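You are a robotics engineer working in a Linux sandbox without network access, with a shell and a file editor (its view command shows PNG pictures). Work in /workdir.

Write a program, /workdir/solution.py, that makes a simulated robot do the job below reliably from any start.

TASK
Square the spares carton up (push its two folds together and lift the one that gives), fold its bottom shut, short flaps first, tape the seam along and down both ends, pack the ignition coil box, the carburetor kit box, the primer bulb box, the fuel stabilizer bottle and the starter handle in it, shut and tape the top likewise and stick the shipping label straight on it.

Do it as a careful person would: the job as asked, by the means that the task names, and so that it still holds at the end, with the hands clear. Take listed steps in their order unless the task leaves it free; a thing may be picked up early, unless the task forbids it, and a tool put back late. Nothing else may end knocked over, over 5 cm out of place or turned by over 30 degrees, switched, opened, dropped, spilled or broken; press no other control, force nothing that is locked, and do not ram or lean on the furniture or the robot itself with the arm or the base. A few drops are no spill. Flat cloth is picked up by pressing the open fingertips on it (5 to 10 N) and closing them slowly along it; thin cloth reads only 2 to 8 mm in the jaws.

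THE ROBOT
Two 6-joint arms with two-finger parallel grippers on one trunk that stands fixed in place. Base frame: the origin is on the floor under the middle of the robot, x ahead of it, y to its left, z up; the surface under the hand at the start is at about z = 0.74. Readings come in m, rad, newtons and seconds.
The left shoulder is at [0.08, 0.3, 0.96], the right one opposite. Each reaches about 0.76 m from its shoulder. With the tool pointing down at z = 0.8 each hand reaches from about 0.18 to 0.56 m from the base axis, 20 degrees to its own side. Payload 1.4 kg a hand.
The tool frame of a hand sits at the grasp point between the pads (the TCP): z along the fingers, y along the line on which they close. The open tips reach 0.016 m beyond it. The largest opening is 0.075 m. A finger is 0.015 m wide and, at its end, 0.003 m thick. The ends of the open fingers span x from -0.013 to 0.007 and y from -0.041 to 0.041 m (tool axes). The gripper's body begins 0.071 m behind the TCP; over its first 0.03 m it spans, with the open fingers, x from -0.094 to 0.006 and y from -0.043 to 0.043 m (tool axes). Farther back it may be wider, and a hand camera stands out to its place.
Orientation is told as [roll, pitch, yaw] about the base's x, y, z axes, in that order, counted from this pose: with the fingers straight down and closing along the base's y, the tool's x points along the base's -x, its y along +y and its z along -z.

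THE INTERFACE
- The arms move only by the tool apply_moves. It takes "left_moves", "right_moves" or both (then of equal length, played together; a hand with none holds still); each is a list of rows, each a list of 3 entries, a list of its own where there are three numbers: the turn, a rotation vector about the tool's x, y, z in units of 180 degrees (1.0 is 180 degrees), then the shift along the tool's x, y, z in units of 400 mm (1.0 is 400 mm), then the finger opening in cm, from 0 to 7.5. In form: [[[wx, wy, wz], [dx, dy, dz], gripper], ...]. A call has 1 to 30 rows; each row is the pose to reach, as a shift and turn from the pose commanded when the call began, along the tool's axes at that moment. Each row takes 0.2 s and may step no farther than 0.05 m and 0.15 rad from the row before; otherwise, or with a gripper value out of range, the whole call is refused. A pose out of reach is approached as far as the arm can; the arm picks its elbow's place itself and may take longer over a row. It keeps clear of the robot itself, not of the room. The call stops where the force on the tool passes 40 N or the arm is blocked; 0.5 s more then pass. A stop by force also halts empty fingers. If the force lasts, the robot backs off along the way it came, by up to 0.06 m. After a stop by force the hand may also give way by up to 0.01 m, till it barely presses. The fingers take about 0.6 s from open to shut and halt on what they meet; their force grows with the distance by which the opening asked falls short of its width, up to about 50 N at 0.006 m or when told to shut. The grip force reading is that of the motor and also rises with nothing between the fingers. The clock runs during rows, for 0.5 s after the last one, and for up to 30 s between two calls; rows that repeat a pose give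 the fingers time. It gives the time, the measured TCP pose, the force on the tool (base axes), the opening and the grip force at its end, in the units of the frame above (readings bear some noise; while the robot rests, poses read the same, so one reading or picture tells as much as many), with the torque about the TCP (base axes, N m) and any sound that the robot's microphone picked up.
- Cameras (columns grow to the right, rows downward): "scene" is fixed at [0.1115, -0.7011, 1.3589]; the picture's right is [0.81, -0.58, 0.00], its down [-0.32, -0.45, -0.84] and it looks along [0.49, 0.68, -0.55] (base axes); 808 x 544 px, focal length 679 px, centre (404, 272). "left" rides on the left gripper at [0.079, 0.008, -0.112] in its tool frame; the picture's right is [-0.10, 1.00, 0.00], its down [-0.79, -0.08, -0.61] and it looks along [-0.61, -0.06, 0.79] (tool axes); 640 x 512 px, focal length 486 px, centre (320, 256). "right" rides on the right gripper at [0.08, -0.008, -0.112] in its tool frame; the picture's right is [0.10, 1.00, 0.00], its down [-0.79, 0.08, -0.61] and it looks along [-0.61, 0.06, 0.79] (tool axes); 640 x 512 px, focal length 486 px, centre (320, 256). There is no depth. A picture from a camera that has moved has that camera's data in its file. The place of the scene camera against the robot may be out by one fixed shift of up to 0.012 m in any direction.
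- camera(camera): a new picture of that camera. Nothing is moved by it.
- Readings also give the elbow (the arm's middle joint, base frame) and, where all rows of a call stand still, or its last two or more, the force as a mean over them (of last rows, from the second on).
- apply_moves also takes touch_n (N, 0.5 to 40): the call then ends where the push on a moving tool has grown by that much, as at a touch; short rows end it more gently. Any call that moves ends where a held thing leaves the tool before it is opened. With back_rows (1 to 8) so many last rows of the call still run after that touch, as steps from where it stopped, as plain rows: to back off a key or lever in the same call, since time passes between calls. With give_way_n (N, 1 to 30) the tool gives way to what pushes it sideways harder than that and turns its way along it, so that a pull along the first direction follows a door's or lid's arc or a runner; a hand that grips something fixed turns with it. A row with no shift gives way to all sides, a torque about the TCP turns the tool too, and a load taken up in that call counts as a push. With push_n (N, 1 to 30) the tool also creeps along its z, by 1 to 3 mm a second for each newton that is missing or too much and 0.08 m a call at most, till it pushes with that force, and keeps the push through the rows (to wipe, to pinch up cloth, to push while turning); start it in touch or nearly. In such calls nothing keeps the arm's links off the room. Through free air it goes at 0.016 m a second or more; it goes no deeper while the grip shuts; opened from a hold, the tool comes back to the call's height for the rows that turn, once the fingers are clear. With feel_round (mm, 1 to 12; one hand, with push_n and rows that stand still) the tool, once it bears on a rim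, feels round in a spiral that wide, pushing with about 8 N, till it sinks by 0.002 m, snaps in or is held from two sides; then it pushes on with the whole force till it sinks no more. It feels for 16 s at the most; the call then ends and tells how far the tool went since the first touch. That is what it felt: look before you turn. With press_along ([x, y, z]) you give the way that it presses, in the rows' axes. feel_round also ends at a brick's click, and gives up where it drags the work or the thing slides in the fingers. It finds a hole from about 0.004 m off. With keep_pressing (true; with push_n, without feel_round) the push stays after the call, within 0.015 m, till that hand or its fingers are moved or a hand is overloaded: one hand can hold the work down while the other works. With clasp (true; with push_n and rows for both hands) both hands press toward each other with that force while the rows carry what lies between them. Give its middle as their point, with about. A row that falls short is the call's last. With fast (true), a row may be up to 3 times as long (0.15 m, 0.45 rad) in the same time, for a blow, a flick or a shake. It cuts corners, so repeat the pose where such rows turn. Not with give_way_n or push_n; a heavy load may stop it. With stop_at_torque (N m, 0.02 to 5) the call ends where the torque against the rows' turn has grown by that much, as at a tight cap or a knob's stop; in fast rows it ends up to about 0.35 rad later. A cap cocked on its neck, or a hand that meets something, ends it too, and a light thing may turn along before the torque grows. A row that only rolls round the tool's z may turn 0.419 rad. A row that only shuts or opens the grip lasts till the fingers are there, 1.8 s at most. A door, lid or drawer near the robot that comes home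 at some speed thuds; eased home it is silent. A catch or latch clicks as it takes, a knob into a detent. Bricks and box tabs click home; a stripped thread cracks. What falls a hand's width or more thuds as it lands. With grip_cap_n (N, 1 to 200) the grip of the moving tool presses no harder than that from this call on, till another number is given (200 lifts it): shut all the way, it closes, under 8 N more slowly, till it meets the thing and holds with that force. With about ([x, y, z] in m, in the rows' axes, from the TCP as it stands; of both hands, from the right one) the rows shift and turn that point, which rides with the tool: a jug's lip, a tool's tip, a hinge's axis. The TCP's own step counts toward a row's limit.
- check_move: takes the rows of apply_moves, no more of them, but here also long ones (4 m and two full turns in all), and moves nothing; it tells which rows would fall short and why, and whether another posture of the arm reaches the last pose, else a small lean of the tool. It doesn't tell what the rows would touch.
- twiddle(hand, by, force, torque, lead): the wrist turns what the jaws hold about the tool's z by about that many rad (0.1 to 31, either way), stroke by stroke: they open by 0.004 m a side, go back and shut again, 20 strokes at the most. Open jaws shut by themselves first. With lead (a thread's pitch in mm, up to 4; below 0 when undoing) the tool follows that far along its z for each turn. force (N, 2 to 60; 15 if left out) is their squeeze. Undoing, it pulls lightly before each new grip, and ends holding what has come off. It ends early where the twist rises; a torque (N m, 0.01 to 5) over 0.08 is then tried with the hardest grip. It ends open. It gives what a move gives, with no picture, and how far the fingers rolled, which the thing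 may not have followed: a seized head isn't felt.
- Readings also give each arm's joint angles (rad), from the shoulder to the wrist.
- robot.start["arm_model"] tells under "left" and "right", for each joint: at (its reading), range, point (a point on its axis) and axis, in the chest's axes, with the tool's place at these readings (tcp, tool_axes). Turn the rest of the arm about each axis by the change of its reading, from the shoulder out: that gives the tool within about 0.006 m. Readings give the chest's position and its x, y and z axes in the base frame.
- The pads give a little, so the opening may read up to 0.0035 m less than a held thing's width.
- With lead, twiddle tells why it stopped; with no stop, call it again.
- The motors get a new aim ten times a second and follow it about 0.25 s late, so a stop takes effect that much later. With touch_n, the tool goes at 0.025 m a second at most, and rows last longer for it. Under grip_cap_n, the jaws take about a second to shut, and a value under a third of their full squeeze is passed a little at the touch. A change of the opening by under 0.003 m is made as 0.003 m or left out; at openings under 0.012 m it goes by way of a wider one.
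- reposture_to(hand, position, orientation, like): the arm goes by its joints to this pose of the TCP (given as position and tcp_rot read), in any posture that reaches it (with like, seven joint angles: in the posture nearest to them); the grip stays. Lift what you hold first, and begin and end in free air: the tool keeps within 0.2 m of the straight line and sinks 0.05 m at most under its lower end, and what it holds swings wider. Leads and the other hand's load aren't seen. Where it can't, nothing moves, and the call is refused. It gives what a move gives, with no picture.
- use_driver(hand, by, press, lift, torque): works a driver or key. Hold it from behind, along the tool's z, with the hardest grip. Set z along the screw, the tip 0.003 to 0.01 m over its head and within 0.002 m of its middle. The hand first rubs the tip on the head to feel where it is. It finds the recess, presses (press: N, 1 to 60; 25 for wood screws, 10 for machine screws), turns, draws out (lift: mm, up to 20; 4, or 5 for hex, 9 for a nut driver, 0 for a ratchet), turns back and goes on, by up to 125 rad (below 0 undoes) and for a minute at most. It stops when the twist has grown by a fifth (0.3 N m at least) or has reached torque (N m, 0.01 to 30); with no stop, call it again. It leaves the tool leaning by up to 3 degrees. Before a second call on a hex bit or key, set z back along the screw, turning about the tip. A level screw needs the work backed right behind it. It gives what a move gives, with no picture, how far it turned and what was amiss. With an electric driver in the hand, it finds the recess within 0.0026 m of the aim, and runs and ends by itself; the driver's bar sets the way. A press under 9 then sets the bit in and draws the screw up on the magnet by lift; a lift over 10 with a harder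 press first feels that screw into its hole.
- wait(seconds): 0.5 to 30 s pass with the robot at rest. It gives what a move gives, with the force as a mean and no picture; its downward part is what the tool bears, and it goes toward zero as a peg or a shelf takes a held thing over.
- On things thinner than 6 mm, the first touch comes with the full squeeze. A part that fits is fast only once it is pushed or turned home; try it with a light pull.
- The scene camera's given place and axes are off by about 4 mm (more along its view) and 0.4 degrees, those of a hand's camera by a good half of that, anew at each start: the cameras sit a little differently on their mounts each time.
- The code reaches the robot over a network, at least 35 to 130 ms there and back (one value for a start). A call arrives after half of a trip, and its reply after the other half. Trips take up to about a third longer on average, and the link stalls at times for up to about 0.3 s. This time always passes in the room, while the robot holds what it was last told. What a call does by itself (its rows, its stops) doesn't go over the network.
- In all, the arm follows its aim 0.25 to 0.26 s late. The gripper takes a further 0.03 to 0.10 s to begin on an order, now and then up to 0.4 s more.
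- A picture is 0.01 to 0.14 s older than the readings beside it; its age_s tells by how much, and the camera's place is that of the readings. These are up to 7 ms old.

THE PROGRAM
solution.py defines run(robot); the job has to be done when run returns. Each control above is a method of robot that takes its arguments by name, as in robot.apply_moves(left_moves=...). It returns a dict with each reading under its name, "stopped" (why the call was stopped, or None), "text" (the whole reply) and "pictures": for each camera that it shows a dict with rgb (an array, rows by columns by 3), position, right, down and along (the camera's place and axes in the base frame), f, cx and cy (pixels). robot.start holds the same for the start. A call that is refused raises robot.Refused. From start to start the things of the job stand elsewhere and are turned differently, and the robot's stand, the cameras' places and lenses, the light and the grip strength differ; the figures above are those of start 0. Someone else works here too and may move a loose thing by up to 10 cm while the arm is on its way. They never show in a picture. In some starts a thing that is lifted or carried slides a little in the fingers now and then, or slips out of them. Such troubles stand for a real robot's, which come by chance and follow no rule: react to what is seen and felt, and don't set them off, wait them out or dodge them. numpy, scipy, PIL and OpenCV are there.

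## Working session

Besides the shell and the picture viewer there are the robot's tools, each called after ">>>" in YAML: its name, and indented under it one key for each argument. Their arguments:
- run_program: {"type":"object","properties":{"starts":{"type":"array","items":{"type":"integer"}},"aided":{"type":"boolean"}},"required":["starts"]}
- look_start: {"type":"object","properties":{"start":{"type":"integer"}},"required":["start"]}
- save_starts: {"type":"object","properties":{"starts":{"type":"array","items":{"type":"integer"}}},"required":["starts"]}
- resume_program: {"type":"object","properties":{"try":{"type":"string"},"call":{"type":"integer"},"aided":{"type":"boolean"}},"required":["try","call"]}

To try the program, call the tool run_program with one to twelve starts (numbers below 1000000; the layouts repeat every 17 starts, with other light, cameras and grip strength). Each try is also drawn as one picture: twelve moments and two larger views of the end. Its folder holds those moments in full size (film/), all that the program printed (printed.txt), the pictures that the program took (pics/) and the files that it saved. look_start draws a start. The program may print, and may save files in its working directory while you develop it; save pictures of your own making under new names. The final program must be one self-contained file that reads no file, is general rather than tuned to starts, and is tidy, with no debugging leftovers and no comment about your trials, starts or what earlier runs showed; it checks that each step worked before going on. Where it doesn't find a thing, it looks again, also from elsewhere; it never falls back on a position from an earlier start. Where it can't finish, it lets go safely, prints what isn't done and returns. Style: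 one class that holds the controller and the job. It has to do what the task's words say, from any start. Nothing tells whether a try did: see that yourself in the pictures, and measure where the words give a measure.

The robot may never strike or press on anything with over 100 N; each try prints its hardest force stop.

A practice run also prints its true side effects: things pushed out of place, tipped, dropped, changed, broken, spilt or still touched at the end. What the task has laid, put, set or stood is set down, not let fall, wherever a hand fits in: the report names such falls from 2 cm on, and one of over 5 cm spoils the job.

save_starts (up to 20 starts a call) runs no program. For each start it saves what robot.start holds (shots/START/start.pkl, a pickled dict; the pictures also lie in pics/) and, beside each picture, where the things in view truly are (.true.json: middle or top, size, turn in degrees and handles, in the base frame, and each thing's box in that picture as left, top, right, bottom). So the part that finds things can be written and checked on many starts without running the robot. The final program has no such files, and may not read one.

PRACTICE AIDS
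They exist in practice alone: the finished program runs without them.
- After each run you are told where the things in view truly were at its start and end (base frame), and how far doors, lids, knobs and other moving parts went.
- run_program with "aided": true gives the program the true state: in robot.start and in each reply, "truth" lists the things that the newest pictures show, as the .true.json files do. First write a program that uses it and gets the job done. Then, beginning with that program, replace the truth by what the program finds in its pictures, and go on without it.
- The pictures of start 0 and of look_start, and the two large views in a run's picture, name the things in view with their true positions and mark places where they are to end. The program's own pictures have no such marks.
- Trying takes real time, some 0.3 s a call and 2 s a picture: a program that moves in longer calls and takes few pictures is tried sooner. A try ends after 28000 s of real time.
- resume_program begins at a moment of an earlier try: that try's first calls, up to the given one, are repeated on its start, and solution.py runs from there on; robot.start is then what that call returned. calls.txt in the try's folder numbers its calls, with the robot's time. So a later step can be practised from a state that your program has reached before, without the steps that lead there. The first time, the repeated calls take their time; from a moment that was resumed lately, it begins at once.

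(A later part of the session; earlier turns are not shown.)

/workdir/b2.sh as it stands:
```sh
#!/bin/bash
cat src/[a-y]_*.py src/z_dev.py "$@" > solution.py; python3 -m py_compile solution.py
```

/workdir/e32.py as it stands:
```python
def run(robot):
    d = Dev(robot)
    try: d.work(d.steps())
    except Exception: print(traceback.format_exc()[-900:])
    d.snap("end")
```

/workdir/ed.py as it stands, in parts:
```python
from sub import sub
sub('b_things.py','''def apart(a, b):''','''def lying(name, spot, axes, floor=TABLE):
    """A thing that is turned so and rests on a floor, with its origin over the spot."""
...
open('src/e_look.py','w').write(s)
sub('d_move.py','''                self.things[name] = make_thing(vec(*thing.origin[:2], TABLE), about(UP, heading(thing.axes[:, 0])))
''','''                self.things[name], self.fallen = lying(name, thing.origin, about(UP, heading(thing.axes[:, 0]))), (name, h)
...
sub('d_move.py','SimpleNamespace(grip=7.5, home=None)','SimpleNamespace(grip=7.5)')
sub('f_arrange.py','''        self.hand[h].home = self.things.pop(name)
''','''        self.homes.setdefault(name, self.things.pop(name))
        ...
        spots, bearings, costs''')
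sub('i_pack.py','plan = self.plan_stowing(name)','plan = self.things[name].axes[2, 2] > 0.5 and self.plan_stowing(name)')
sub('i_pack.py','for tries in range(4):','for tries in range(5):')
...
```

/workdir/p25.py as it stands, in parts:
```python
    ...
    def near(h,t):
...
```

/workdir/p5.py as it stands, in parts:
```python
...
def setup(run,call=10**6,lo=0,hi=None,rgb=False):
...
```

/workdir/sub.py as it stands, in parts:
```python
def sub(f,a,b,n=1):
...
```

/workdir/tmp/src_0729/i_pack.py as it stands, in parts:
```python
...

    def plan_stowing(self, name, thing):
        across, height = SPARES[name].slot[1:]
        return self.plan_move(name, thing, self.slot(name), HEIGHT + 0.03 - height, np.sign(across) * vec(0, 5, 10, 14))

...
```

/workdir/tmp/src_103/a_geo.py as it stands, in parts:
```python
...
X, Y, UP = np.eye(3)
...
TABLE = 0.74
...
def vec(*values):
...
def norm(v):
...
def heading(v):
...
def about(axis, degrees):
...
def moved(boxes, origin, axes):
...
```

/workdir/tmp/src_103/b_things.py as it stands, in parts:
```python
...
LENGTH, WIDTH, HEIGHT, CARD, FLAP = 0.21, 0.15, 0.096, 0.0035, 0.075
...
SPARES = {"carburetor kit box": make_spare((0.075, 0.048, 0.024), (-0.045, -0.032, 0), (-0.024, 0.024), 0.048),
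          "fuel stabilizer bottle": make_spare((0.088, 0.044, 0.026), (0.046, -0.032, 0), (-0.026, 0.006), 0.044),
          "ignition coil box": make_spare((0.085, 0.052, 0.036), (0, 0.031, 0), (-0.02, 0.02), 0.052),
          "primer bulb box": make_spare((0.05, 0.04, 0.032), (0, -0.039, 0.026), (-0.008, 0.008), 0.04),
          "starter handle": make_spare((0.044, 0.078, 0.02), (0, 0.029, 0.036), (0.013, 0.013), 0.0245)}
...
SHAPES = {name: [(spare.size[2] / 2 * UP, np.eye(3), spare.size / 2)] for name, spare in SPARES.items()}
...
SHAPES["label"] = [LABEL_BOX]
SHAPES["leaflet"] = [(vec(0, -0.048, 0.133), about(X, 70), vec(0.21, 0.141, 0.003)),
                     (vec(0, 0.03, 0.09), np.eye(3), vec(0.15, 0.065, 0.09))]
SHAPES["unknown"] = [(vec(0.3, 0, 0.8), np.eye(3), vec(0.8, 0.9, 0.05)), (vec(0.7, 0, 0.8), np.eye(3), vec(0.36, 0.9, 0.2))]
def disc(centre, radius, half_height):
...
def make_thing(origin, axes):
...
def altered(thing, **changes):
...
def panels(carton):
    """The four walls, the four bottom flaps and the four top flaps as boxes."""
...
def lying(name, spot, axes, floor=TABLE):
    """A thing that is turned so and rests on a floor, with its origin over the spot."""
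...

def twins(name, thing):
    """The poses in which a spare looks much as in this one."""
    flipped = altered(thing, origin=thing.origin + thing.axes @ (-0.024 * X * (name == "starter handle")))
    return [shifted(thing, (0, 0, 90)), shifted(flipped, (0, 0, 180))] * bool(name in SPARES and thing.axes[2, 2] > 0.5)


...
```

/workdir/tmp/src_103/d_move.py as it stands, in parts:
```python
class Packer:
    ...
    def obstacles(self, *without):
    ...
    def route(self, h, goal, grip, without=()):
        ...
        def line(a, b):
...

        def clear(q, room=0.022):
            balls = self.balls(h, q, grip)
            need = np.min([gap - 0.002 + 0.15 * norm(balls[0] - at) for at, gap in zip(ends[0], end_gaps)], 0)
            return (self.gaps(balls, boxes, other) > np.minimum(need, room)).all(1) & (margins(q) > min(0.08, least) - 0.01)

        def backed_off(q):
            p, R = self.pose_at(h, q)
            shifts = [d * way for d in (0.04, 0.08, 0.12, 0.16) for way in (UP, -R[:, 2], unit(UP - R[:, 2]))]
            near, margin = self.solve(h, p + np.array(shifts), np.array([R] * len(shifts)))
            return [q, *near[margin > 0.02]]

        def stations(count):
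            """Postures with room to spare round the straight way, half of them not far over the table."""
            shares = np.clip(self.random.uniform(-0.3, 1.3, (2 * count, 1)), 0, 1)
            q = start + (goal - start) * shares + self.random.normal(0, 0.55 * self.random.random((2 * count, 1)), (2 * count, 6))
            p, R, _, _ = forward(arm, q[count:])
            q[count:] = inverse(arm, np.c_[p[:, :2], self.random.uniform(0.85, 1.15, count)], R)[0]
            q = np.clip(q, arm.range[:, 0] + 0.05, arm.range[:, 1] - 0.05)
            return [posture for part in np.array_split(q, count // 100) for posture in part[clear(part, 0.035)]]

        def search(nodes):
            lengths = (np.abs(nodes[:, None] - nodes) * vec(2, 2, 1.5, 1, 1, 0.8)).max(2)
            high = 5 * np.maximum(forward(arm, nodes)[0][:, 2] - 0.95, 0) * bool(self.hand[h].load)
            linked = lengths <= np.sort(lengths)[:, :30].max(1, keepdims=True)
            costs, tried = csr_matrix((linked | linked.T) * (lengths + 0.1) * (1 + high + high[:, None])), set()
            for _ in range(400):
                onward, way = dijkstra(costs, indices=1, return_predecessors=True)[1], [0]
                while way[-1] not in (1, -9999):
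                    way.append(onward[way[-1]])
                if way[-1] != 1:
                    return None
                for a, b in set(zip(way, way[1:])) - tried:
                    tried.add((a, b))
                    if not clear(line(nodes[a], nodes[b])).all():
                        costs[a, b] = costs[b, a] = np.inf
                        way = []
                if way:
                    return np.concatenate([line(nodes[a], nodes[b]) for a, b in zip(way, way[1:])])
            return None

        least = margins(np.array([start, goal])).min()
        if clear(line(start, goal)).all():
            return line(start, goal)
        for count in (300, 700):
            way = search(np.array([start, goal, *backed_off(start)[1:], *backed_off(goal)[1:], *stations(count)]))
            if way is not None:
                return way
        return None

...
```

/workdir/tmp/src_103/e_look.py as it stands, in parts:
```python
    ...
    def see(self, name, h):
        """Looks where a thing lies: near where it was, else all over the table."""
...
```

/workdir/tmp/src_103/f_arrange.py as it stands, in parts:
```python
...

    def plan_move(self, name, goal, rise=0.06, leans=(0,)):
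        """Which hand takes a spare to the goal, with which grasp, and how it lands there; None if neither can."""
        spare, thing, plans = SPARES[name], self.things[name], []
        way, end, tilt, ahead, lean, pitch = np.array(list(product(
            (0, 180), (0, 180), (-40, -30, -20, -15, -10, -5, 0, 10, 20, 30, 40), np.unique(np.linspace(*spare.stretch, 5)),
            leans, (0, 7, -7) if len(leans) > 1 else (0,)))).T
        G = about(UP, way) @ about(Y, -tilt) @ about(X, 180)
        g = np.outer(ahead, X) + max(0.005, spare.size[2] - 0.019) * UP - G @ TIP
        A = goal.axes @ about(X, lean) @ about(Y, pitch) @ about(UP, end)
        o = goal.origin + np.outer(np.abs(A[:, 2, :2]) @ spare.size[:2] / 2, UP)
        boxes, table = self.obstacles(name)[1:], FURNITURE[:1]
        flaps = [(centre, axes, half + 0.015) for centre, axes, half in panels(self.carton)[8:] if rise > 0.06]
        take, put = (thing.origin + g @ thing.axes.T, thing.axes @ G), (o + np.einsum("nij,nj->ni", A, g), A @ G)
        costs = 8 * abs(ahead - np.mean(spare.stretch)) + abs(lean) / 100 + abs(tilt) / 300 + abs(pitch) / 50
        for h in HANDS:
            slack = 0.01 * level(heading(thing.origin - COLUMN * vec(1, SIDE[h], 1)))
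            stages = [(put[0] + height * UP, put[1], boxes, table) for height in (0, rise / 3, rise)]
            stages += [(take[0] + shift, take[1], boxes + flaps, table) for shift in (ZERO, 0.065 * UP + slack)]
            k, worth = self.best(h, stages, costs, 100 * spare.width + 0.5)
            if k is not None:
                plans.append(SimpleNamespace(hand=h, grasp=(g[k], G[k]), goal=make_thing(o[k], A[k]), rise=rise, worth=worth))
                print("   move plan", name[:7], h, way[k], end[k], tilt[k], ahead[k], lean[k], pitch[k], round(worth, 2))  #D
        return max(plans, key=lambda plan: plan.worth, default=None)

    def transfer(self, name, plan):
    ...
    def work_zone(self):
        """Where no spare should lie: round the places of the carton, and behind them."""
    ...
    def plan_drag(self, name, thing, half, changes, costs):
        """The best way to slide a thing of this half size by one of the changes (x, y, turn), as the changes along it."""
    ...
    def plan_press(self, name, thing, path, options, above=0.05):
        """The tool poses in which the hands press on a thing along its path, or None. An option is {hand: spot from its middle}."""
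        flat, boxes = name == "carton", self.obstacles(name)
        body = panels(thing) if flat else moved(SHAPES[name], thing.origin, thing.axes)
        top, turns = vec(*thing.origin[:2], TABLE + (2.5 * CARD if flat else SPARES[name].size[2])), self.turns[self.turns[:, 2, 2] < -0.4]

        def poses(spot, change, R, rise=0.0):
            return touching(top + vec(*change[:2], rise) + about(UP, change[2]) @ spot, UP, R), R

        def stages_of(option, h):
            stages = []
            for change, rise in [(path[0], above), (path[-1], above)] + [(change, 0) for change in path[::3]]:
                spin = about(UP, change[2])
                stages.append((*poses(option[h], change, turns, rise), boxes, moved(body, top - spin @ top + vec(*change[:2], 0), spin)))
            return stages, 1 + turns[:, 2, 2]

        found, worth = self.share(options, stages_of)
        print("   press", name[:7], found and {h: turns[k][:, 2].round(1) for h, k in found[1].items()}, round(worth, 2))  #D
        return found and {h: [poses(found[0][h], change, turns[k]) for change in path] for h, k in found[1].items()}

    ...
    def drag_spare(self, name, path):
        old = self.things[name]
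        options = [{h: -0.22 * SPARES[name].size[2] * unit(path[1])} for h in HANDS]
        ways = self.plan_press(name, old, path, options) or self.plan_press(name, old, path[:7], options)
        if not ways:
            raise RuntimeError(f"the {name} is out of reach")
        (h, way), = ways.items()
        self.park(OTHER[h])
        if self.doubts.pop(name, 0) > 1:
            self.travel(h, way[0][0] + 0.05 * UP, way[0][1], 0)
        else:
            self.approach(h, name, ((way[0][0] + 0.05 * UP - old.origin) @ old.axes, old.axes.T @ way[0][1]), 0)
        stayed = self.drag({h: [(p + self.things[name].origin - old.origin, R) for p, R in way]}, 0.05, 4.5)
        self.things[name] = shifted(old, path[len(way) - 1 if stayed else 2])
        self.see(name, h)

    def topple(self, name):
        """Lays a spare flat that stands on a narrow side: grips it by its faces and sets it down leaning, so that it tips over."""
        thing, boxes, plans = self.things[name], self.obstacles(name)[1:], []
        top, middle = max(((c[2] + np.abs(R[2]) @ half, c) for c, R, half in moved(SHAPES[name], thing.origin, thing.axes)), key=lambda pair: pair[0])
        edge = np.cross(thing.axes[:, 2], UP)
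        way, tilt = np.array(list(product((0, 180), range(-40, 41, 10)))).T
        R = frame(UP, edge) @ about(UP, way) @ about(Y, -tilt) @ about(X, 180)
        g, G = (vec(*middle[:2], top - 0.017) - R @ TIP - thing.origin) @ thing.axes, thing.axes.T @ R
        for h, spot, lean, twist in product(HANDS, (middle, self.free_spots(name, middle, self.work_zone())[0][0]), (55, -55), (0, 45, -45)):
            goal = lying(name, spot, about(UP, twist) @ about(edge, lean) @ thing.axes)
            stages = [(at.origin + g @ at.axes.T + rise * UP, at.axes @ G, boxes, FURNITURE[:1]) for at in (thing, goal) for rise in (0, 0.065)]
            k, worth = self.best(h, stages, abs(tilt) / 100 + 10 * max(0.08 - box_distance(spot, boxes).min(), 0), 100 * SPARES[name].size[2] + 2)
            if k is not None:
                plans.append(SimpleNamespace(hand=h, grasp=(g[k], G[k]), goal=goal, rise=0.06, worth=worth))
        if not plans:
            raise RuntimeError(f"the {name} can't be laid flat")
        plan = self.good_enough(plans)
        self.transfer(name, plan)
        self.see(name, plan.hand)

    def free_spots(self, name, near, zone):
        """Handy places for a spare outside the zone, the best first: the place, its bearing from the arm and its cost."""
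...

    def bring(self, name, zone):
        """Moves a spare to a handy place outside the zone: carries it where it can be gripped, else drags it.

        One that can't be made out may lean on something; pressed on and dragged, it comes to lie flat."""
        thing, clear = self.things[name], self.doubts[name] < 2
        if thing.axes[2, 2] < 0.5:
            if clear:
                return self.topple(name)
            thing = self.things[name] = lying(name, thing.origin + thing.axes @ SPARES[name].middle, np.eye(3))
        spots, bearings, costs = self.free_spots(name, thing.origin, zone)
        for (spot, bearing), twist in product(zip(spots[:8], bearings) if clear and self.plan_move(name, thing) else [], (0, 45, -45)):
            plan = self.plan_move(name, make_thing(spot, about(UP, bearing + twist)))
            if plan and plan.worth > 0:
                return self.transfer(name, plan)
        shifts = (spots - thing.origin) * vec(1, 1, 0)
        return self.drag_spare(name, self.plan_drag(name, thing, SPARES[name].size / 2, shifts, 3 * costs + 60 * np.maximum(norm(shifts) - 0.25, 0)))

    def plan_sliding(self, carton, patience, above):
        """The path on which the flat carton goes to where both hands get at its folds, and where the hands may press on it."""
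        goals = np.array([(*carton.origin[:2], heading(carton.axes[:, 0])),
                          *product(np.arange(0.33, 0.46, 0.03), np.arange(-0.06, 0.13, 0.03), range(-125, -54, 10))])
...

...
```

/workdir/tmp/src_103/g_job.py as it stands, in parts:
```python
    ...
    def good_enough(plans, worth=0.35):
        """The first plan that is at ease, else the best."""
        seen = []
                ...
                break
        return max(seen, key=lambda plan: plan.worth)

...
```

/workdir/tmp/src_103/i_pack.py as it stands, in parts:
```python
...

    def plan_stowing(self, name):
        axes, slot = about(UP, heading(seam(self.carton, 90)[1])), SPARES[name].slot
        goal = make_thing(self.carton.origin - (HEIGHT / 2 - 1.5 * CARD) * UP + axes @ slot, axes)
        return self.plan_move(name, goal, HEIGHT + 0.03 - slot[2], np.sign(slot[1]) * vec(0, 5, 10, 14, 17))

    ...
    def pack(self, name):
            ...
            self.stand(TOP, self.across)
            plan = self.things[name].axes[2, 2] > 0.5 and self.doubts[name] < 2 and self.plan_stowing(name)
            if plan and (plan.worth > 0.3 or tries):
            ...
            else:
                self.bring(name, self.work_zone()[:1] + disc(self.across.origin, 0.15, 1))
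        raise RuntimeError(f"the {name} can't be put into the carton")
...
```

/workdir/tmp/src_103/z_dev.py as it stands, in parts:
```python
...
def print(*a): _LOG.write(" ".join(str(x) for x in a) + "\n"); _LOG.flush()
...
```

```bash
cd /workdir && cp -r src tmp/src_105 && grep -n "leaflet" src/[a-y]_*.py | cut -c1-170 && python3 - <<'EOF'
from sub import sub
sub('b_things.py','''SHAPES["leaflet"] = [(vec(0, -0.048, 0.133), about(X, 70), vec(0.21, 0.141, 0.003)),
                     (vec(0, 0.03, 0.09), np.eye(3), vec(0.15, 0.065, 0.09))]''',
'''SHAPES["leaflet"] = [(vec(0, -0.048, 0.133), about(X, 70), vec(0.21, 0.141, 0.003)),
                     (vec(0, 0.03, 0.13), about(X, -70), vec(0.215, 0.15, 0.018))]''')
sub('d_move.py','''        def clear(q, room=0.022):''','''        def clear(q, room):''')
sub('d_move.py','''        def stations(count):''','''        def stations(count, room):''')
sub('d_move.py','''part[clear(part, 0.035)]]''','''part[clear(part, room + 0.013)]]''')
sub('d_move.py','''        def search(nodes):''','''        def shortest(nodes, room):''')
sub('d_move.py','''if not clear(line(nodes[a], nodes[b])).all():''','''if not clear(line(nodes[a], nodes[b]), room).all():''')
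sub('d_move.py','''        if clear(line(start, goal)).all():
            return line(start, goal)
        for count in (300, 700):
            way = search(np.array([start, goal, *backed_off(start)[1:], *backed_off(goal)[1:], *stations(count)]))
''','''        for count, room in ((300, 0.034), (300, 0.022), (700, 0.022)):
            if clear(line(start, goal), room).all():
                return line(start, goal)
            way = shortest(np.array([start, goal, *backed_off(start), *backed_off(goal), *stations(count, room)]), room)
''')
sub('d_move.py','''            return [q, *near[margin > 0.02]]''','''            return near[margin > 0.02]''')
sub('g_job.py','''        return max(seen, key=lambda plan: plan.worth)''','''        return max(seen, key=lambda plan: plan.worth, default=None)''')
sub('f_arrange.py','''    def plan_move(self, name, goal, rise=0.06, leans=(0,)):
        """Which hand takes a spare to the goal, with which grasp, and how it lands there; None if neither can."""
        spare, thing, plans = SPARES[name], self.things[name], []''','''    def plan_move(self, name, thing, goal, rise=0.06, leans=(0,)):
        """Which hand takes a spare to the goal, with which grasp, and how it lands there; None if neither can."""
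        spare, plans = SPARES[name], []''')
sub('f_arrange.py','''An option is {hand: spot from its middle}."""
        flat, boxes = name == "carton", self.obstacles(name)
        body = panels(thing) if flat else moved(SHAPES[name], thing.origin, thing.axes)
        top, turns = vec(*thing.origin[:2], TABLE + (2.5 * CARD if flat else SPARES[name].size[2])), self.turns[self.turns[:, 2, 2] < -0.4]
''','''An option is {hand: spot from its middle}.

        The fingers hold worst when their narrow, straight side faces down."""
        boxes, turns = self.obstacles(name), self.turns[self.turns[:, 2, 2] < -0.4]
        body = panels(thing) if name == "carton" else moved(SHAPES[name], thing.origin, thing.axes)
        top = vec(*thing.origin[:2], TABLE + 2.5 * CARD) if name == "carton" else crown(name, thing)
''')
sub('f_arrange.py','''            return stages, 1 + turns[:, 2, 2]''','''            return stages, 1 + turns[:, 2, 2] + 2 * np.maximum(-turns[:, 2, 0] - 0.3, 0)''')
sub('f_arrange.py','''for p, R in way]}, 0.05, 4.5)''','''for p, R in way]}, 0.05, 5)''')
sub('f_arrange.py','''    def topple(self, name):
        """Lays a spare flat that stands on a narrow side: grips it by its faces and sets it down leaning, so that it tips over."""''',
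'''    def plan_toppling(self, name):
        """How a spare that stands on a narrow side is gripped by its faces and set down leaning, so that it tips over; or None."""''')
sub('f_arrange.py','''        if not plans:
            raise RuntimeError(f"the {name} can't be laid flat")
        plan = self.good_enough(plans)
        self.transfer(name, plan)
        self.see(name, plan.hand)
''','''        return self.good_enough(plans)
''')
s=open('src/f_arrange.py').read()
a=s.index('    def bring('); b=s.index('    def plan_sliding')
s=s[:a]+'''    def bring(self, name, zone, packing=False):
        """Lays a spare flat, or moves it to a handy place outside the zone: carries it where it can be gripped, else drags it.

        One that can't be made out may lean on something; pressed on and dragged, it comes to lie flat."""
        def carries():
            for (spot, bearing), twist in product(zip(spots[:8], bearings), (0, 45, -45, 90)):
                goal = make_thing(spot, about(UP, bearing + twist))
                plan = self.plan_move(name, thing, goal)
                if plan:
                    onward = self.plan_stowing(name, goal) if packing else plan
                    yield altered(plan, worth=min(plan.worth, max(onward.worth + 0.5 if onward else 0, 0.01)))

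        thing, plain = self.things[name], self.doubts[name] < 2
        flat = thing.axes[2, 2] > 0.5
        if not flat and not plain:
            thing = self.things[name] = lying(name, crown(name, thing), np.eye(3))
        spots, bearings, costs = self.free_spots(name, thing.origin, zone)
        if plain and not flat and (plan := self.plan_toppling(name)):
            self.transfer(name, plan)
            self.see(name, plan.hand)
        elif plain and flat and self.plan_move(name, thing, thing) and (plan := self.good_enough(carries(), 0.8)) and plan.worth > 0:
            self.transfer(name, plan)
        else:
            shifts = (spots - thing.origin) * vec(1, 1, 0)
            costs = 3 * costs + 60 * np.maximum(norm(shifts) - 0.25, 0)
            self.drag_spare(name, self.plan_drag(name, thing, SPARES[name].size / 2, shifts, costs))

'''+s[b:]
open('src/f_arrange.py','w').write(s)
sub('b_things.py','''def twins(name, thing):''','''def crown(name, thing):
    """The middle of a spare's top, on whichever side it rests."""
    middle = thing.origin + thing.axes @ SPARES[name].middle
    return vec(*middle[:2], TABLE + np.abs(thing.axes[2]) @ SPARES[name].size)


def twins(name, thing):''')
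sub('i_pack.py','''    def plan_stowing(self, name):''','''    def plan_stowing(self, name, thing):''')
sub('i_pack.py','''self.plan_move(name, goal, HEIGHT''','''self.plan_move(name, thing, goal, HEIGHT''')
sub('i_pack.py','''and self.plan_stowing(name)''','''and self.plan_stowing(name, self.things[name])''')
sub('i_pack.py','''disc(self.across.origin, 0.15, 1))''','''disc(self.across.origin, 0.15, 1), packing=True)''')
EOF
grep -n "good_enough\|plan_move\|topple" src/*.py | cut -c1-160; cat p16.sh; cat p16.py | head -60
```

```text
src/b_things.py:61:SHAPES["leaflet"] = [(vec(0, -0.048, 0.133), about(X, 70), vec(0.21, 0.141, 0.003)),
src/b_things.py:78:LOOKS["leaflet"] = [(SHAPES["leaflet"][:1], "white card")]
src/b_things.py:87:ON_TABLE = ["tape gun", "label feeder", "leaflet", *list(SPARES)[::-1]]
src/e_look.py:101:        face = thing.axes @ SHAPES[name][0][1] if name == "leaflet" else np.eye(3)
src/e_look.py:120:                found += [self.match(name, pose, pictures, (0.08, 0.05) * (name == "leaflet") + FAR)
src/e_look.py:178:        """Fits the table's top, from the leaflet that stands near its back edge."""
src/e_look.py:179:        leaflet = self.things["leaflet"]
src/e_look.py:180:        guess = altered(leaflet, origin=leaflet.origin - 0.195 * leaflet.axes[:, 1])
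src/e_look.py:203:                    if share > (least if name == "leaflet" or scan == SCANS[-1] else 0.5):
src/f_arrange.py:124:        loose = self.obstacles(name, "tape gun", "label feeder", "leaflet")[len(FURNITURE):]
src/f_arrange.py:55:    def plan_move(self, name, thing, goal, rise=0.06, leans=(0,)):
src/f_arrange.py:205:        return self.good_enough(plans)
src/f_arrange.py:228:                plan = self.plan_move(name, thing, goal)
src/f_arrange.py:241:        elif plain and flat and self.plan_move(name, thing, thing) and (plan := self.good_enough(carries(), 0.8)) and plan.worth > 0:
src/g_job.py:52:    def good_enough(plans, worth=0.35):
src/g_job.py:78:                tipped = self.good_enough(altered(self.plan_carry(at(spot, 90), at(spot, 90, tip)), spot=spot)
src/g_job.py:85:            plan = self.good_enough(self.plan_carry(carton, goal) for goal in goals)
src/i_pack.py:7:        return self.plan_move(name, thing, goal, HEIGHT + 0.03 - slot[2], np.sign(slot[1]) * vec(0, 5, 10, 14, 17))
src/i_pack.py:161:            plan = self.good_enough((self.plan_label(name, bearing) for bearing in range(80, 19, -10)), 0.7)
#!/bin/bash
a=(); b=(); i=0; for s in "$@"; do if ((i++ % 2)); then b+=($s); else a+=($s); fi; done
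(python3 p16.py ${a[@]} > tmp/o1.txt 2>&1 &  python3 p16.py ${b[@]} > tmp/o2.txt 2>&1; wait); cat tmp/o1.txt tmp/o2.txt | sed 's/#1000000//g;s/  */ /g' | cut -c1-${W:-260}
# offline: whole job on the kinematic stand-in from the surveyed state, with ideal seeing
from plot import *
import p5,fake
for s in map(int,sys.argv[1:]):
    P=layout(s); P.table=pickle.load(open(f'tmp/table{s}.pkl','rb')); log=[]; p5.print=lambda *a:log.append(' '.join(map(str,a))); t=time.time()
    F=fake.Fake(vars(p5),s); P.robot=F; P.reading=F.start; P._fake=True; P.failures=0; P.maybe=[]; P.tints={}
    for h in HANDS: P.arm[h].error=np.zeros(15); P.resync(h)
    p5.FLEX=0*FLEX; p5.STIFFNESS=1e3*STIFFNESS; p5.FRICTION=1e-3*FRICTION
    def approach(h,name,grasp,grip): P.travel(h,*gripping(P.things[name],grasp),grip); F.r[h+'_width']=WARES[name].width if name in WARES else .0003
    def see_carton():
        for h in HANDS:
            if not P.hand[h].load: P.view(h,P.carton.origin,.44)
        return []
    P.approach=approach; P.see_carton=see_carton
    p5.tape_depth=lambda *a:1.; P.see_label=lambda:"label feeder"; P.see_pinch=P.check_label=P.check_carton=P.settle=P.rep=P.see=P.see_held=P.trace=P.snap=P.photo=P.save=lambda *a,**k:0
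    P.felt=lambda h:P.hand[h].push
    sq=P.square
    def square(*a):
        c=P.carton; sq(*a); P.carton=opened(c,87.)
    P.square=square
    import itertools; snd=itertools.cycle(["rip snap"]); P.sounds=lambda:next(snd); F.r['right_grasp_force']=0
    rt=P.route; Z=[]
    def route(h,goal,grip,without=()):
        t0=time.time(); w=rt(h,goal,grip,without); t0=time.time()-t0
        if w is None or t0>2: Z.append('[%s %.0fs]'%(w is not None,t0))
        if w is not None and P.hand[h].load: Z.append('%s %.2f'%(P.hand[h].load[:3],forward(P.arm[h],w)[0][:,2].max()))
        return w
    P.route=route
    P.choose_places(); P.work(P.steps()[1:])
    open(f'tmp/fake{s}.txt','w').write('\n'.join(log))
    print(s,*Z) if os.environ.get('Z') else 0
    print(s,'t',P.reading['t'],'cpu %.0f'%(time.time()-t),*[l for l in log if l.startswith(('Trouble','Not','    at'))][:5])
```

```bash
cd /workdir && python3 - <<'EOF'
from sub import sub
sub('b_things.py','''                     (vec(0, 0.03, 0.13), about(X, -70), vec(0.215, 0.15, 0.018))]''','''                     (vec(0, 0.048, 0.133), about(X, -70), vec(0.215, 0.15, 0.004)), (0.06 * UP, np.eye(3), vec(0.21, 0.05, 0.06))]''')
EOF
./b2.sh e32.py; time Z=1 W=500 ./p16.sh 15 8 2 11 0 5 12 14
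```

```text
15 fue 1.13 sta 1.19 pri 0.98 ign 1.16 car 1.05 tap 1.21 tap 1.19 car 1.00 car 0.98 fue 1.16 ign 1.02 pri 1.03 sta 1.04 tap 1.26 tap 1.06 lab 1.11
15 t 1141.4 cpu 47
2 ign 0.83 fue 0.87 tap 1.05 tap 1.20 car 0.82 car 0.99 fue 0.96 ign 1.01 pri 1.02 sta 1.00 tap 1.06 tap 1.11 [False 2s] lab 1.01
2 t 931.6 cpu 50
0 sta 0.83 car 0.90 pri 0.83 tap 1.05 tap 1.13 car 0.87 car 0.98 fue 1.02 ign 1.02 pri 0.98 sta 1.02 tap 1.10 tap 1.06 lab 1.00
0 t 928.5 cpu 45
12 sta 0.84 pri 0.83 tap 1.05 tap 1.21 car 0.99 fue 1.00 ign 1.01 pri 0.84 pri 0.99 sta 1.00 tap 1.03 tap 1.11 lab 0.99
12 t 929.3 cpu 42
8 sta 0.82 fue 0.82 tap 1.05 tap 1.14 car 1.00 fue 0.99 ign 1.01 pri 1.01 sta 1.00 tap 0.99 tap 1.10 lab 1.04
8 t 927.3 cpu 41
11 sta 0.82 fue 0.82 tap 1.05 tap 1.30 car 0.99 fue 0.82 fue 1.01 ign 1.00 pri 0.96 sta 0.96 tap 1.00 tap 1.20 lab 0.99
11 t 903.6 cpu 39
5 sta 0.82 fue 0.82 tap 1.05 tap 1.22 car 0.98 fue 1.02 ign 1.00 pri 1.01 sta 1.01 tap 0.99 tap 1.12 [False 3s] [False 2s] lab 0.97
5 t 929.1 cpu 52
14 car 0.87 sta 0.82 tap 1.05 tap 1.23 car 0.82 car 0.98 fue 1.00 ign 0.83 ign 1.02 pri 1.00 sta 0.99 tap 1.06 tap 1.13 lab 0.98
14 t 981.4 cpu 44
real	3m6.552s
user	5m27.854s
sys	0m8.341s
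```

```bash
cd /workdir && cat > p55.py <<'EOF'
from p5 import *
P,_=setup('103_start117',587,lo=10**7)
name='carburetor kit box'
def tr(name,plan): print('TRANSFER',plan.hand,plan.goal.origin.round(3),round(heading(plan.goal.axes[:,0])),plan.worth); P.things[name]=lying(name,plan.goal.origin,plan.goal.axes)
P.transfer=tr; t=time.time()
P.bring(name,P.work_zone()[:1]+disc(P.across.origin,0.15,1),packing=True); print(time.time()-t, P.plan_stowing(name,P.things[name]).worth)
EOF
python3 p55.py | tail -4; python3 p53.py 103 | cut -c1-200; cat src/h_tape.py
```

```text
   move plan carbure right 180.0 0.0 0.0 0.0 -17.0 7.0 0.62
TRANSFER right [ 0.365 -0.354  0.74 ] 170 1.1215273335294977
   move plan carbure right 0.0 180.0 0.0 0.0 -17.0 7.0 0.62
1.978318691253662 0.6215273335294977
103_start101  | 247 [-24.  -8.  11.] c-3 ax(-0,-1) ############### | 681 [-23. -10.  11.] c-3 ax(-0,-1) ###############
103_start117  | 483 [-20.   4.  11.] c2 ax(0,-2) ###############
103_start134  | 434 [-18.   5.  12.] c-4 ax(0,-1) ..##.########## | 513 [-19.   1.  11.] c-3 ax(0,-1) ############### | 958 [-17.   2.  11.] c-4 ax(-1,-1) ###############
103_start87 
103_start88  | 399 [-19.  -1.  12.] c1 ax(-0,-1) ############### | 834 [-18.  -2.  11.] c3 ax(0,-2) ###############
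103_start89  | 304 [-18.   2.  12.] c-0 ax(0,-1) ############### | 755 [-18.  -1.  11.] c-1 ax(-0,-1) ###############
103_start92  | 392 [-23.   4.  12.] c1 ax(1,-0) ############### | 799 [-20.  -1.  11.] c-1 ax(0,-0) ###############
103_start93  | 344 [-21.   6.  11.] c2 ax(0,-0) ###############
103_start96  | 306 [-20.  -1.  12.] c7 ax(0,-0) ############### | 762 [-21.  -4.  11.] c7 ax(1,-1) ###############
103_start97  | 309 [-23.   1.  11.] c7 ax(0,-1) ############### | 683 [-20.  -3.  12.] c6 ax(-0,-2) ###.########### | 764 [-25.  -3.  12.] c7 ax(-0,-2) ###############
103_start98  | 312 [-19.   2.  11.] c-1 ax(-0,-1) ############### | 859 [-19.  -3.  11.] c-1 ax(1,-2) ###############
103_start99  | 369 [-19.   5.  12.] c-3 ax(-1,-2) ############### | 869 [-21.  -2.  11.] c-3 ax(-1,-2) ###############

    # ------------------------------------------------------------ taping

    def hold_flaps(self, end, force=15.0):
        """The left hand's open fingers lay both long flaps down, near the end at which the tape will arrive."""
        top, along = seam(self.carton)
        R = frame(-along * sin(38) - UP * cos(38), along)
        way = [(touching(top + 0.068 * along + (0.056 * cos(a) + gap) * UP, UP, R), R, min(7.5, 200 * (0.076 - 0.056 * sin(a))),
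                -UP * push) for a, gap, push in [(35, 0.035, 0), (35, 0.005, 0)] + [(a, 0, (a - 40) / 5) for a in range(45, 91, 9)]]
        self.travel("left", *way[0][:3])
        self.check_carton()
        self.maybe = [self.carton]
        self.move({"left": way[1:] + [(None, None, None, -force * UP)]}, speed=0.04, hold=2)
        flaps = self.carton.flaps.copy()
        flaps[end] = 90
        self.carton = altered(self.carton, flaps=flaps)

    def take_gun(self):
        if self.things["tape gun"].axes[2, 2] < 0:
            raise RuntimeError("the tape gun lies on its other side")
        self.take("right", "tape gun", GUN_GRASP)

    def return_gun(self):
        if "tape gun" in self.homes:
            if not self.hand["right"].load:
                self.take_gun()
            self.put("right", self.homes["tape gun"])

    def tape(self, end):
        """Tapes a seam, puts the gun back and looks at the tape. A gun that has dropped and is hard to get is left till later."""
        if end not in self.sealed:
            self.roll_tape(end)
        self.park("left")
        if self.failures < 4:
            self.return_gun()
        if not self.tape_is_whole(end):
            if self.runs < 4 or end not in self.carton.taped:
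                self.sealed.discard(end)
                raise RuntimeError("the tape has a gap, or doesn't hold the flaps down")
            print("The tape holds the flaps, but may have a gap.")
        self.runs = 0

    def tape_is_whole(self, end):
        """Whether the tape shows all along its way, and so holds the flaps down."""
        pictures = self.see_carton()
        shut = self.match("carton", altered(bent(self.carton, end, range(4), 90), taped={*self.carton.taped, end}), pictures)[0]
        far, _, near = tape_way(shut)
        for h, (spot, normal) in (("right", far[1:]), ("left", near[::2])):
            pictures += self.view(h, spot, 0.3, facing=normal, above=19)
        whole = all(self.tape_shows(shut, pictures))
        if whole or self.carton.flaps[end, LONG].min() > 75:
            self.carton = shut
        return whole

    def tape_shows(self, carton, pictures):
        """For each stretch of the upper end's seam that is in sight, whether it has the tape's deeper colour."""
        (top, along), (far, _, near) = seam(carton), tape_way(carton)
        cells = [(spot - down * UP, normal) for spot, normal in (far[1:], near[::2]) for down in (0.005, 0.022)]
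        cells += [(top + x * along, UP) for x in np.linspace(-0.096, 0.096, 11)]
        depths = [tape_depth(pictures, *cell, np.cross(UP, along), self.obstacles("carton")) for cell in cells]
        print("   tape", f"#{self.n}", np.round(depths, 2))  #D
        return [depth > 0.1 for depth in depths if not np.isnan(depth)]

    def roll_tape(self, end):
        """Rolls the tape on from end to end and cuts it, while the left hand holds the flaps and the carton.

        The roller goes round the edges without pressing, or it would shoot over them. The tape is heard to rip off
        the roll while it is being laid, and to snap when it is cut."""
        self.stand(end, self.slanted)
        self.park("left")
        self.take_gun()
        self.hold_flaps(end)
        self.trace("held")  #D
        (top, along), (far, over, near) = seam(self.carton), tape_way(self.carton)
        across, aside = np.cross(UP, along), GUN_SAG + (0, 0, 0.006, -0.006)[self.runs % 4]
        shift = aside * across - 0.004 * UP

        def at(spot, normal, gap=0.0, force=0.0, drag=0.0, lean=None):
            p, R = gun_pose(GUN_GRASP, self.carton, spot, normal, gap, lean)
            return p + shift, R, 0, drag * np.cross(across, normal) - force * normal

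        def backed(way, **options):
            self.move({"right": way, "left": [(None, None, None, -14 * UP - 0.7 * w[3] * vec(1, 1, 0)) for w in way]},
                      strict=False, **options)

        def touched(spot, normal):
            """How far along the face the roller is from a spot on it; the shift takes up how far it is off its line."""
            off = self.point("right") - shift - spot - ROLLER_RADIUS * normal
            print(f"   #{self.n} run {(spot + off - top) @ along:.3f} {(spot + off - top)[2]:.3f} n {off @ normal * 1e3:.1f} side {(off + shift) @ across * 1e3:.1f} Fn {-self.felt('right') @ normal:.1f} drag {self.felt('right') @ np.cross(across, normal):.1f} sh {(1e3 * shift).round()}")  #D
            shift[:] += 0.8 * normal * np.clip(off @ normal, -0.008, 0.008) - 0.4 * across * ((off + shift) @ across - aside)
            return off @ np.cross(across, normal)

        def land(spot, normal):
            self.settle("right", within=0.002)
            backed([at(spot, normal, 0.004), at(spot, normal, 0, ROLLER_FORCE)], speed=0.03, hold=2)
            touched(spot, normal)
            backed([at(spot, normal, 0, ROLLER_FORCE)], hold=2)

        def roll(goal, normal):
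            """Rolls on in steps till it is near the goal, and gives the spot reached.

            It pushes the harder the longer the roller sticks, and aims as much short as the roller ran ahead of its last aim."""
            onward, before, aimed, urge = np.cross(across, normal), -9, 9, 0
            for _ in range(20):
                run = touched(goal, normal)
                if run > -0.005:
                    return goal + run * onward
                before, urge = run, (urge + 1) * (run < before + 0.004)
                aimed = min(run + 0.03, 0.001 - np.clip(run - aimed, 0, 0.009))
                backed([at(goal + x * onward, normal, 0, ROLLER_FORCE, 1 + min(urge, 6)) for x in np.linspace(run, aimed, 4)[1:]], speed=0.05)
            raise RuntimeError("the tape gun doesn't roll on")

        def finish(face, following):
            (_, last, normal), (first, _, onward) = face, following
            spot, edge = roll(last, normal), last + BRINK * onward
            backed([at(spot, normal), at(spot, normal, 0.006), *[at(edge, normal * cos(a) + onward * sin(a), 0.006) for a in (0, 30, 60, 90)],
                    at(first, onward, 0.006)], speed=0.04)
            land(first, onward)

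        self.travel("right", *at(*far[::2], 0.012)[:3])
        self.see_held("right")  #D
        self.heard, self.runs = "", self.runs + 1
        land(*far[::2])
        self.trace("touch")  #D
        finish(far, over)
        roll(top - 0.02 * along, UP)
        self.trace("half")  #D
        if "rip" not in self.sounds():
            raise RuntimeError("the tape didn't stick")
        self.hold_aside([self.balls("right", self.solve("right", *pose)[0]) for pose in gun_poses(GUN_GRASP, self.carton)[5:]])
        finish(over, near)
        spot = roll(*near[1:])
        self.sounds()
        for lean in (-35, -30, -25, -20):
            backed([at(spot, along, 0, ROLLER_FORCE, lean=lean)], speed=0.05)
            if "snap" in self.sounds():
                break
        self.sealed.add(end)
        backed([at(spot, along, lean=lean), at(spot, along, 0.03, lean=lean)], speed=0.04)
        self.move({"left": [(None, None, None, ZERO), (self.aim("left")[0] + 0.03 * UP,)]}, speed=0.06)

    def sounds(self):
        """What has been heard since this was last asked."""
        heard, self.heard = self.heard, ""
        return heard

    def hold_aside(self, gun_ways):
        """The left hand leaves the seam, which the tape holds by now, and presses on the carton beside it."""
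        (top, along), (p, R) = seam(self.carton), self.aim("left")
        side, boxes = np.cross(along, UP), self.obstacles("carton")
        self.move({"left": [(p, R, None, ZERO), (p + 0.012 * UP,), (p + 0.012 * UP + 0.04 * side - 0.04 * R[:, 2],)]}, speed=0.06)
        spots = touching(top + 0.055 * side - 0.03 * along, UP, self.turns)
        k, _ = self.best("left", [(spots + rise * UP, self.turns, boxes, panels(self.carton), other)
                                  for rise, other in [(0.03, gun_ways[0])] + [(0, other) for other in gun_ways]],
                         0.5 * (1 + self.turns[:, 2, 2]))
        if k is None:
            raise RuntimeError("the left hand can't hold the carton beside the seam")
        self.travel("left", spots[k] + 0.03 * UP, self.turns[k], 0)
        self.move({"left": [(spots[k],), (None, None, None, -12 * UP)]}, speed=0.05)
```

```bash
cd /workdir && sed -n 183,226p runs/103_start117/log.txt | cut -c1-170; grep -n "held #4\|held #5" -A22 runs/103_start134/log.txt | grep " run \|TEXT" | head -24 | cut -c1-170
```

```text
   grip tape gu 0.0218 50.1
== held #416 at [ 0.417 -0.015  0.864] x -35.6 z [-0.  0. -1.] skew 89 bot [90 93 90 95] top [0 ? ? 0]
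  #416 t=741.9 l pt [0.361 0.02  0.918] e [-3.3  4.3  2.7] deg [0.9 0.4 0.2] F [-2.2, 2.2, 20.7] w 0.0405 0.0
  #416 t=741.9 r pt [-0.041 -0.457  0.825] e [ 1.   1.2 -0.3] deg [ 0.7 -0.3  0.4] F [0.4, -1.0, -4.7] w 0.0218 49.6
   #421 run -0.107 -0.044 n -1.7 side 6.1 Fn 5.1 drag -0.5 sh [-4. -6. -4.]
== touch #423 at [ 0.417 -0.016  0.864] x -35.5 z [ 0.  0. -1.] skew 89 bot [90 93 90 95] top [0 ? ? 0]
  #423 t=761.0 l pt [0.361 0.019 0.919] e [-3.3  2.8  3.7] deg [0.3 0.4 0.3] F [-5.7, 5.1, 19.5] w 0.0407 0.2
  #423 t=761.0 r pt [ 0.51  -0.1    0.864] e [-0.2  1.6  1.5] deg [ 0.5 -0.1  0.2] F [5.6, -3.5, -3.7] w 0.0218 50.3
   #423 run -0.107 -0.045 n -1.1 side 6.2 Fn 5.1 drag -0.4 sh [-6. -5. -4.]
   #424 run -0.109 -0.012 n 0.4 side 5.7 Fn 5.3 drag 0.8 sh [-6. -5. -4.]
   #427 run -0.096 -0.000 n -0.5 side 10.6 Fn 5.7 drag 0.2 sh [-6. -5. -4.]
   #428 run -0.096 0.000 n 0.1 side 10.5 Fn 6.5 drag 0.2 sh [-6. -4. -4.]
   #429 run -0.065 0.002 n 1.8 side 6.1 Fn 6.8 drag 0.8 sh [-5. -3. -4.]
   #430 run -0.033 0.001 n 0.8 side 7.3 Fn 6.7 drag 0.9 sh [-5. -3. -3.]
   #431 run -0.019 -0.000 n -0.1 side 6.7 Fn 6.4 drag 0.9 sh [-5. -3. -2.]
== half #432 at [ 0.417 -0.016  0.864] x -35.5 z [ 0.  0. -1.] skew 89 bot [90 93 90 95] top [0 ? ? 0]
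  #432 t=775.0 l pt [0.361 0.018 0.918] e [-3.9  1.9  2.8] deg [0.5 0.2 0.2] F [-3.1, 3.4, 18.7] w 0.0407 0.1
  #432 t=775.0 r pt [ 0.429 -0.04   0.922] e [-1.6 -0.2 -0.1] deg [ 0.1 -0.2  0.3] F [1.8, 0.1, 2.4] w 0.0218 50.0
Trouble: the tape didn't stick
    at roll_tape:2111 < tape:2014 < attempt:2358 #432
== trouble #433 at [ 0.417 -0.016  0.864] x -35.5 z [ 0.  0. -1.] skew 89 bot [90 93 90 95] top [0 ? ? 0]
  #442 t=794.5 r pt [-0.045 -0.459  0.763] e [-2.9 -1.  -2.4] deg [-0.7  0.4 -0.4] F [-0.6, -1.3, 2.9] w 0.0218 49.9
  #443 t=795.5 r pt [-0.043 -0.458  0.762] e [-2.8 -1.4 -2.8] deg [-0.3  0.6 -0.5] F [-0.2, -0.8, 2.3] w 0.0218 49.7
   find carton #451 3 -4 -1 mm -0.5 deg sk 87/89 0.74 239 | 3 -4 -1 mm -0.4 deg sk 87/89 0.74 239
   approach tape gu 1 -3 mm 0.7 deg -> -0 0 mm 0.1 deg dz 4 0.81 118 []
   grip tape gu 0.022 49.9
== held #466 at [ 0.418 -0.017  0.864] x -35.7 z [ 0.  0. -1.] skew 89 bot [90 92 90 95] top [? ? ? 0]
  #466 t=831.5 l pt [0.36  0.023 0.916] e [-5.4  4.7  0.7] deg [1.3 0.8 0.2] F [-3.1, 2.9, 20.4] w 0.0412 0.0
  #466 t=831.5 r pt [-0.043 -0.456  0.827] e [ 0.6  0.4 -1. ] deg [ 0.8 -0.5 -0.1] F [-0.3, 0.5, -4.4] w 0.022 50.4
  TEXT 472 ['heard: rip']
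   #472 run -0.110 -0.049 n 1.2 side 8.1 Fn 5.2 drag 0.6 sh [-4. -6. -4.]
== touch #474 at [ 0.418 -0.018  0.864] x -35.4 z [ 0.  0. -1.] skew 89 bot [90 92 90 95] top [? ? ? 0]
  #474 t=849.0 l pt [0.361 0.021 0.919] e [-5.   3.1  3.4] deg [0.6 0.5 0.4] F [-4.9, 4.7, 19.6] w 0.0412 0.0
  #474 t=849.0 r pt [ 0.514 -0.1    0.86 ] e [-0.7 -1.4 -2.5] deg [ 0.2  1.1 -0. ] F [2.6, -4.0, -5.1] w 0.022 49.9
   #474 run -0.109 -0.049 n 0.2 side 8.1 Fn 5.2 drag 0.4 sh [-3. -6. -4.]
  TEXT 475 ['heard: rip']
   #475 run -0.108 -0.020 n -0.2 side 7.5 Fn 5.3 drag 1.8 sh [-3. -6. -4.]
  TEXT 476 ['heard: rip']
   #476 run -0.107 -0.005 n -1.7 side 6.5 Fn 5.1 drag 0.1 sh [-3. -5. -4.]
   #479 run -0.093 -0.005 n -5.0 side 12.4 Fn 5.6 drag 0.3 sh [-4. -5. -4.]
   #480 run -0.095 -0.001 n -1.1 side 8.5 Fn 6.3 drag 0.2 sh [-3. -3. -8.]
  TEXT 481 ['heard: rip']
   #481 run -0.060 0.001 n 0.6 side 4.2 Fn 6.2 drag 0.5 sh [-2. -3. -9.]
  TEXT 482 ['heard: rip']
189-   #422 run -0.111 -0.050 n 2.5 side 5.7 Fn 5.1 drag 0.7 sh [-4. -6. -4.]
193-   #424 run -0.110 -0.050 n 1.0 side 6.3 Fn 5.1 drag 0.7 sh [-3. -7. -4.]
194-   #425 run -0.107 -0.024 n -1.1 side 6.7 Fn 4.9 drag 1.6 sh [-2. -8. -4.]
195-   #426 run -0.108 -0.012 n -0.4 side 6.6 Fn 4.9 drag 1.1 sh [-3. -8. -4.]
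196-   #429 run -0.096 0.001 n 1.5 side 9.7 Fn 6.2 drag 0.1 sh [-3. -8. -4.]
197-   #430 run -0.096 0.000 n 0.2 side 10.3 Fn 6.2 drag 0.3 sh [-3. -7. -3.]
198-  TEXT 431 ['heard: rip']
199-   #431 run -0.063 0.001 n 0.7 side 7.1 Fn 6.3 drag 0.8 sh [-2. -6. -3.]
200-  TEXT 432 ['heard: rip']
201-   #432 run -0.028 0.001 n 0.8 side 6.3 Fn 6.1 drag 0.7 sh [-2. -6. -2.]
202-  TEXT 433 ['heard: rip']
203-   #433 run -0.019 0.001 n 0.8 side 6.4 Fn 6.2 drag 0.6 sh [-2. -6. -1.]
207-   #437 run -0.018 -0.001 n -0.7 side 6.6 Fn 6.0 drag 0.6 sh [-2. -6. -1.]
208-  TEXT 438 ['heard: rip']
235-  TEXT 501 ['heard: rip']
236-   #501 run -0.113 -0.049 n 4.8 side 9.4 Fn 5.5 drag 0.2 sh [-4. -6. -4.]
240-   #503 run -0.110 -0.049 n 1.1 side 10.3 Fn 5.5 drag -0.5 sh [-0. -7. -4.]
241-  TEXT 504 ['heard: rip']
242-   #504 run -0.109 -0.024 n 0.3 side 8.6 Fn 5.3 drag 0.8 sh [ 1. -7. -4.]
243-  TEXT 505 ['heard: rip']
244-   #505 run -0.109 -0.014 n 0.2 side 8.3 Fn 5.2 drag 1.0 sh [ 2. -6. -4.]
245-  TEXT 509 ['heard: rip']
246-   #509 run -0.093 -0.001 n -1.3 side 7.3 Fn 5.7 drag 0.1 sh [ 2. -6. -4.]
247-   #510 run -0.093 -0.000 n -0.2 side 6.4 Fn 6.0 drag 0.1 sh [ 2. -6. -5.]
```

```bash
cd /workdir
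./b2.sh e32.py; cp -r src tmp/src_106
```

```text
(no output)
```

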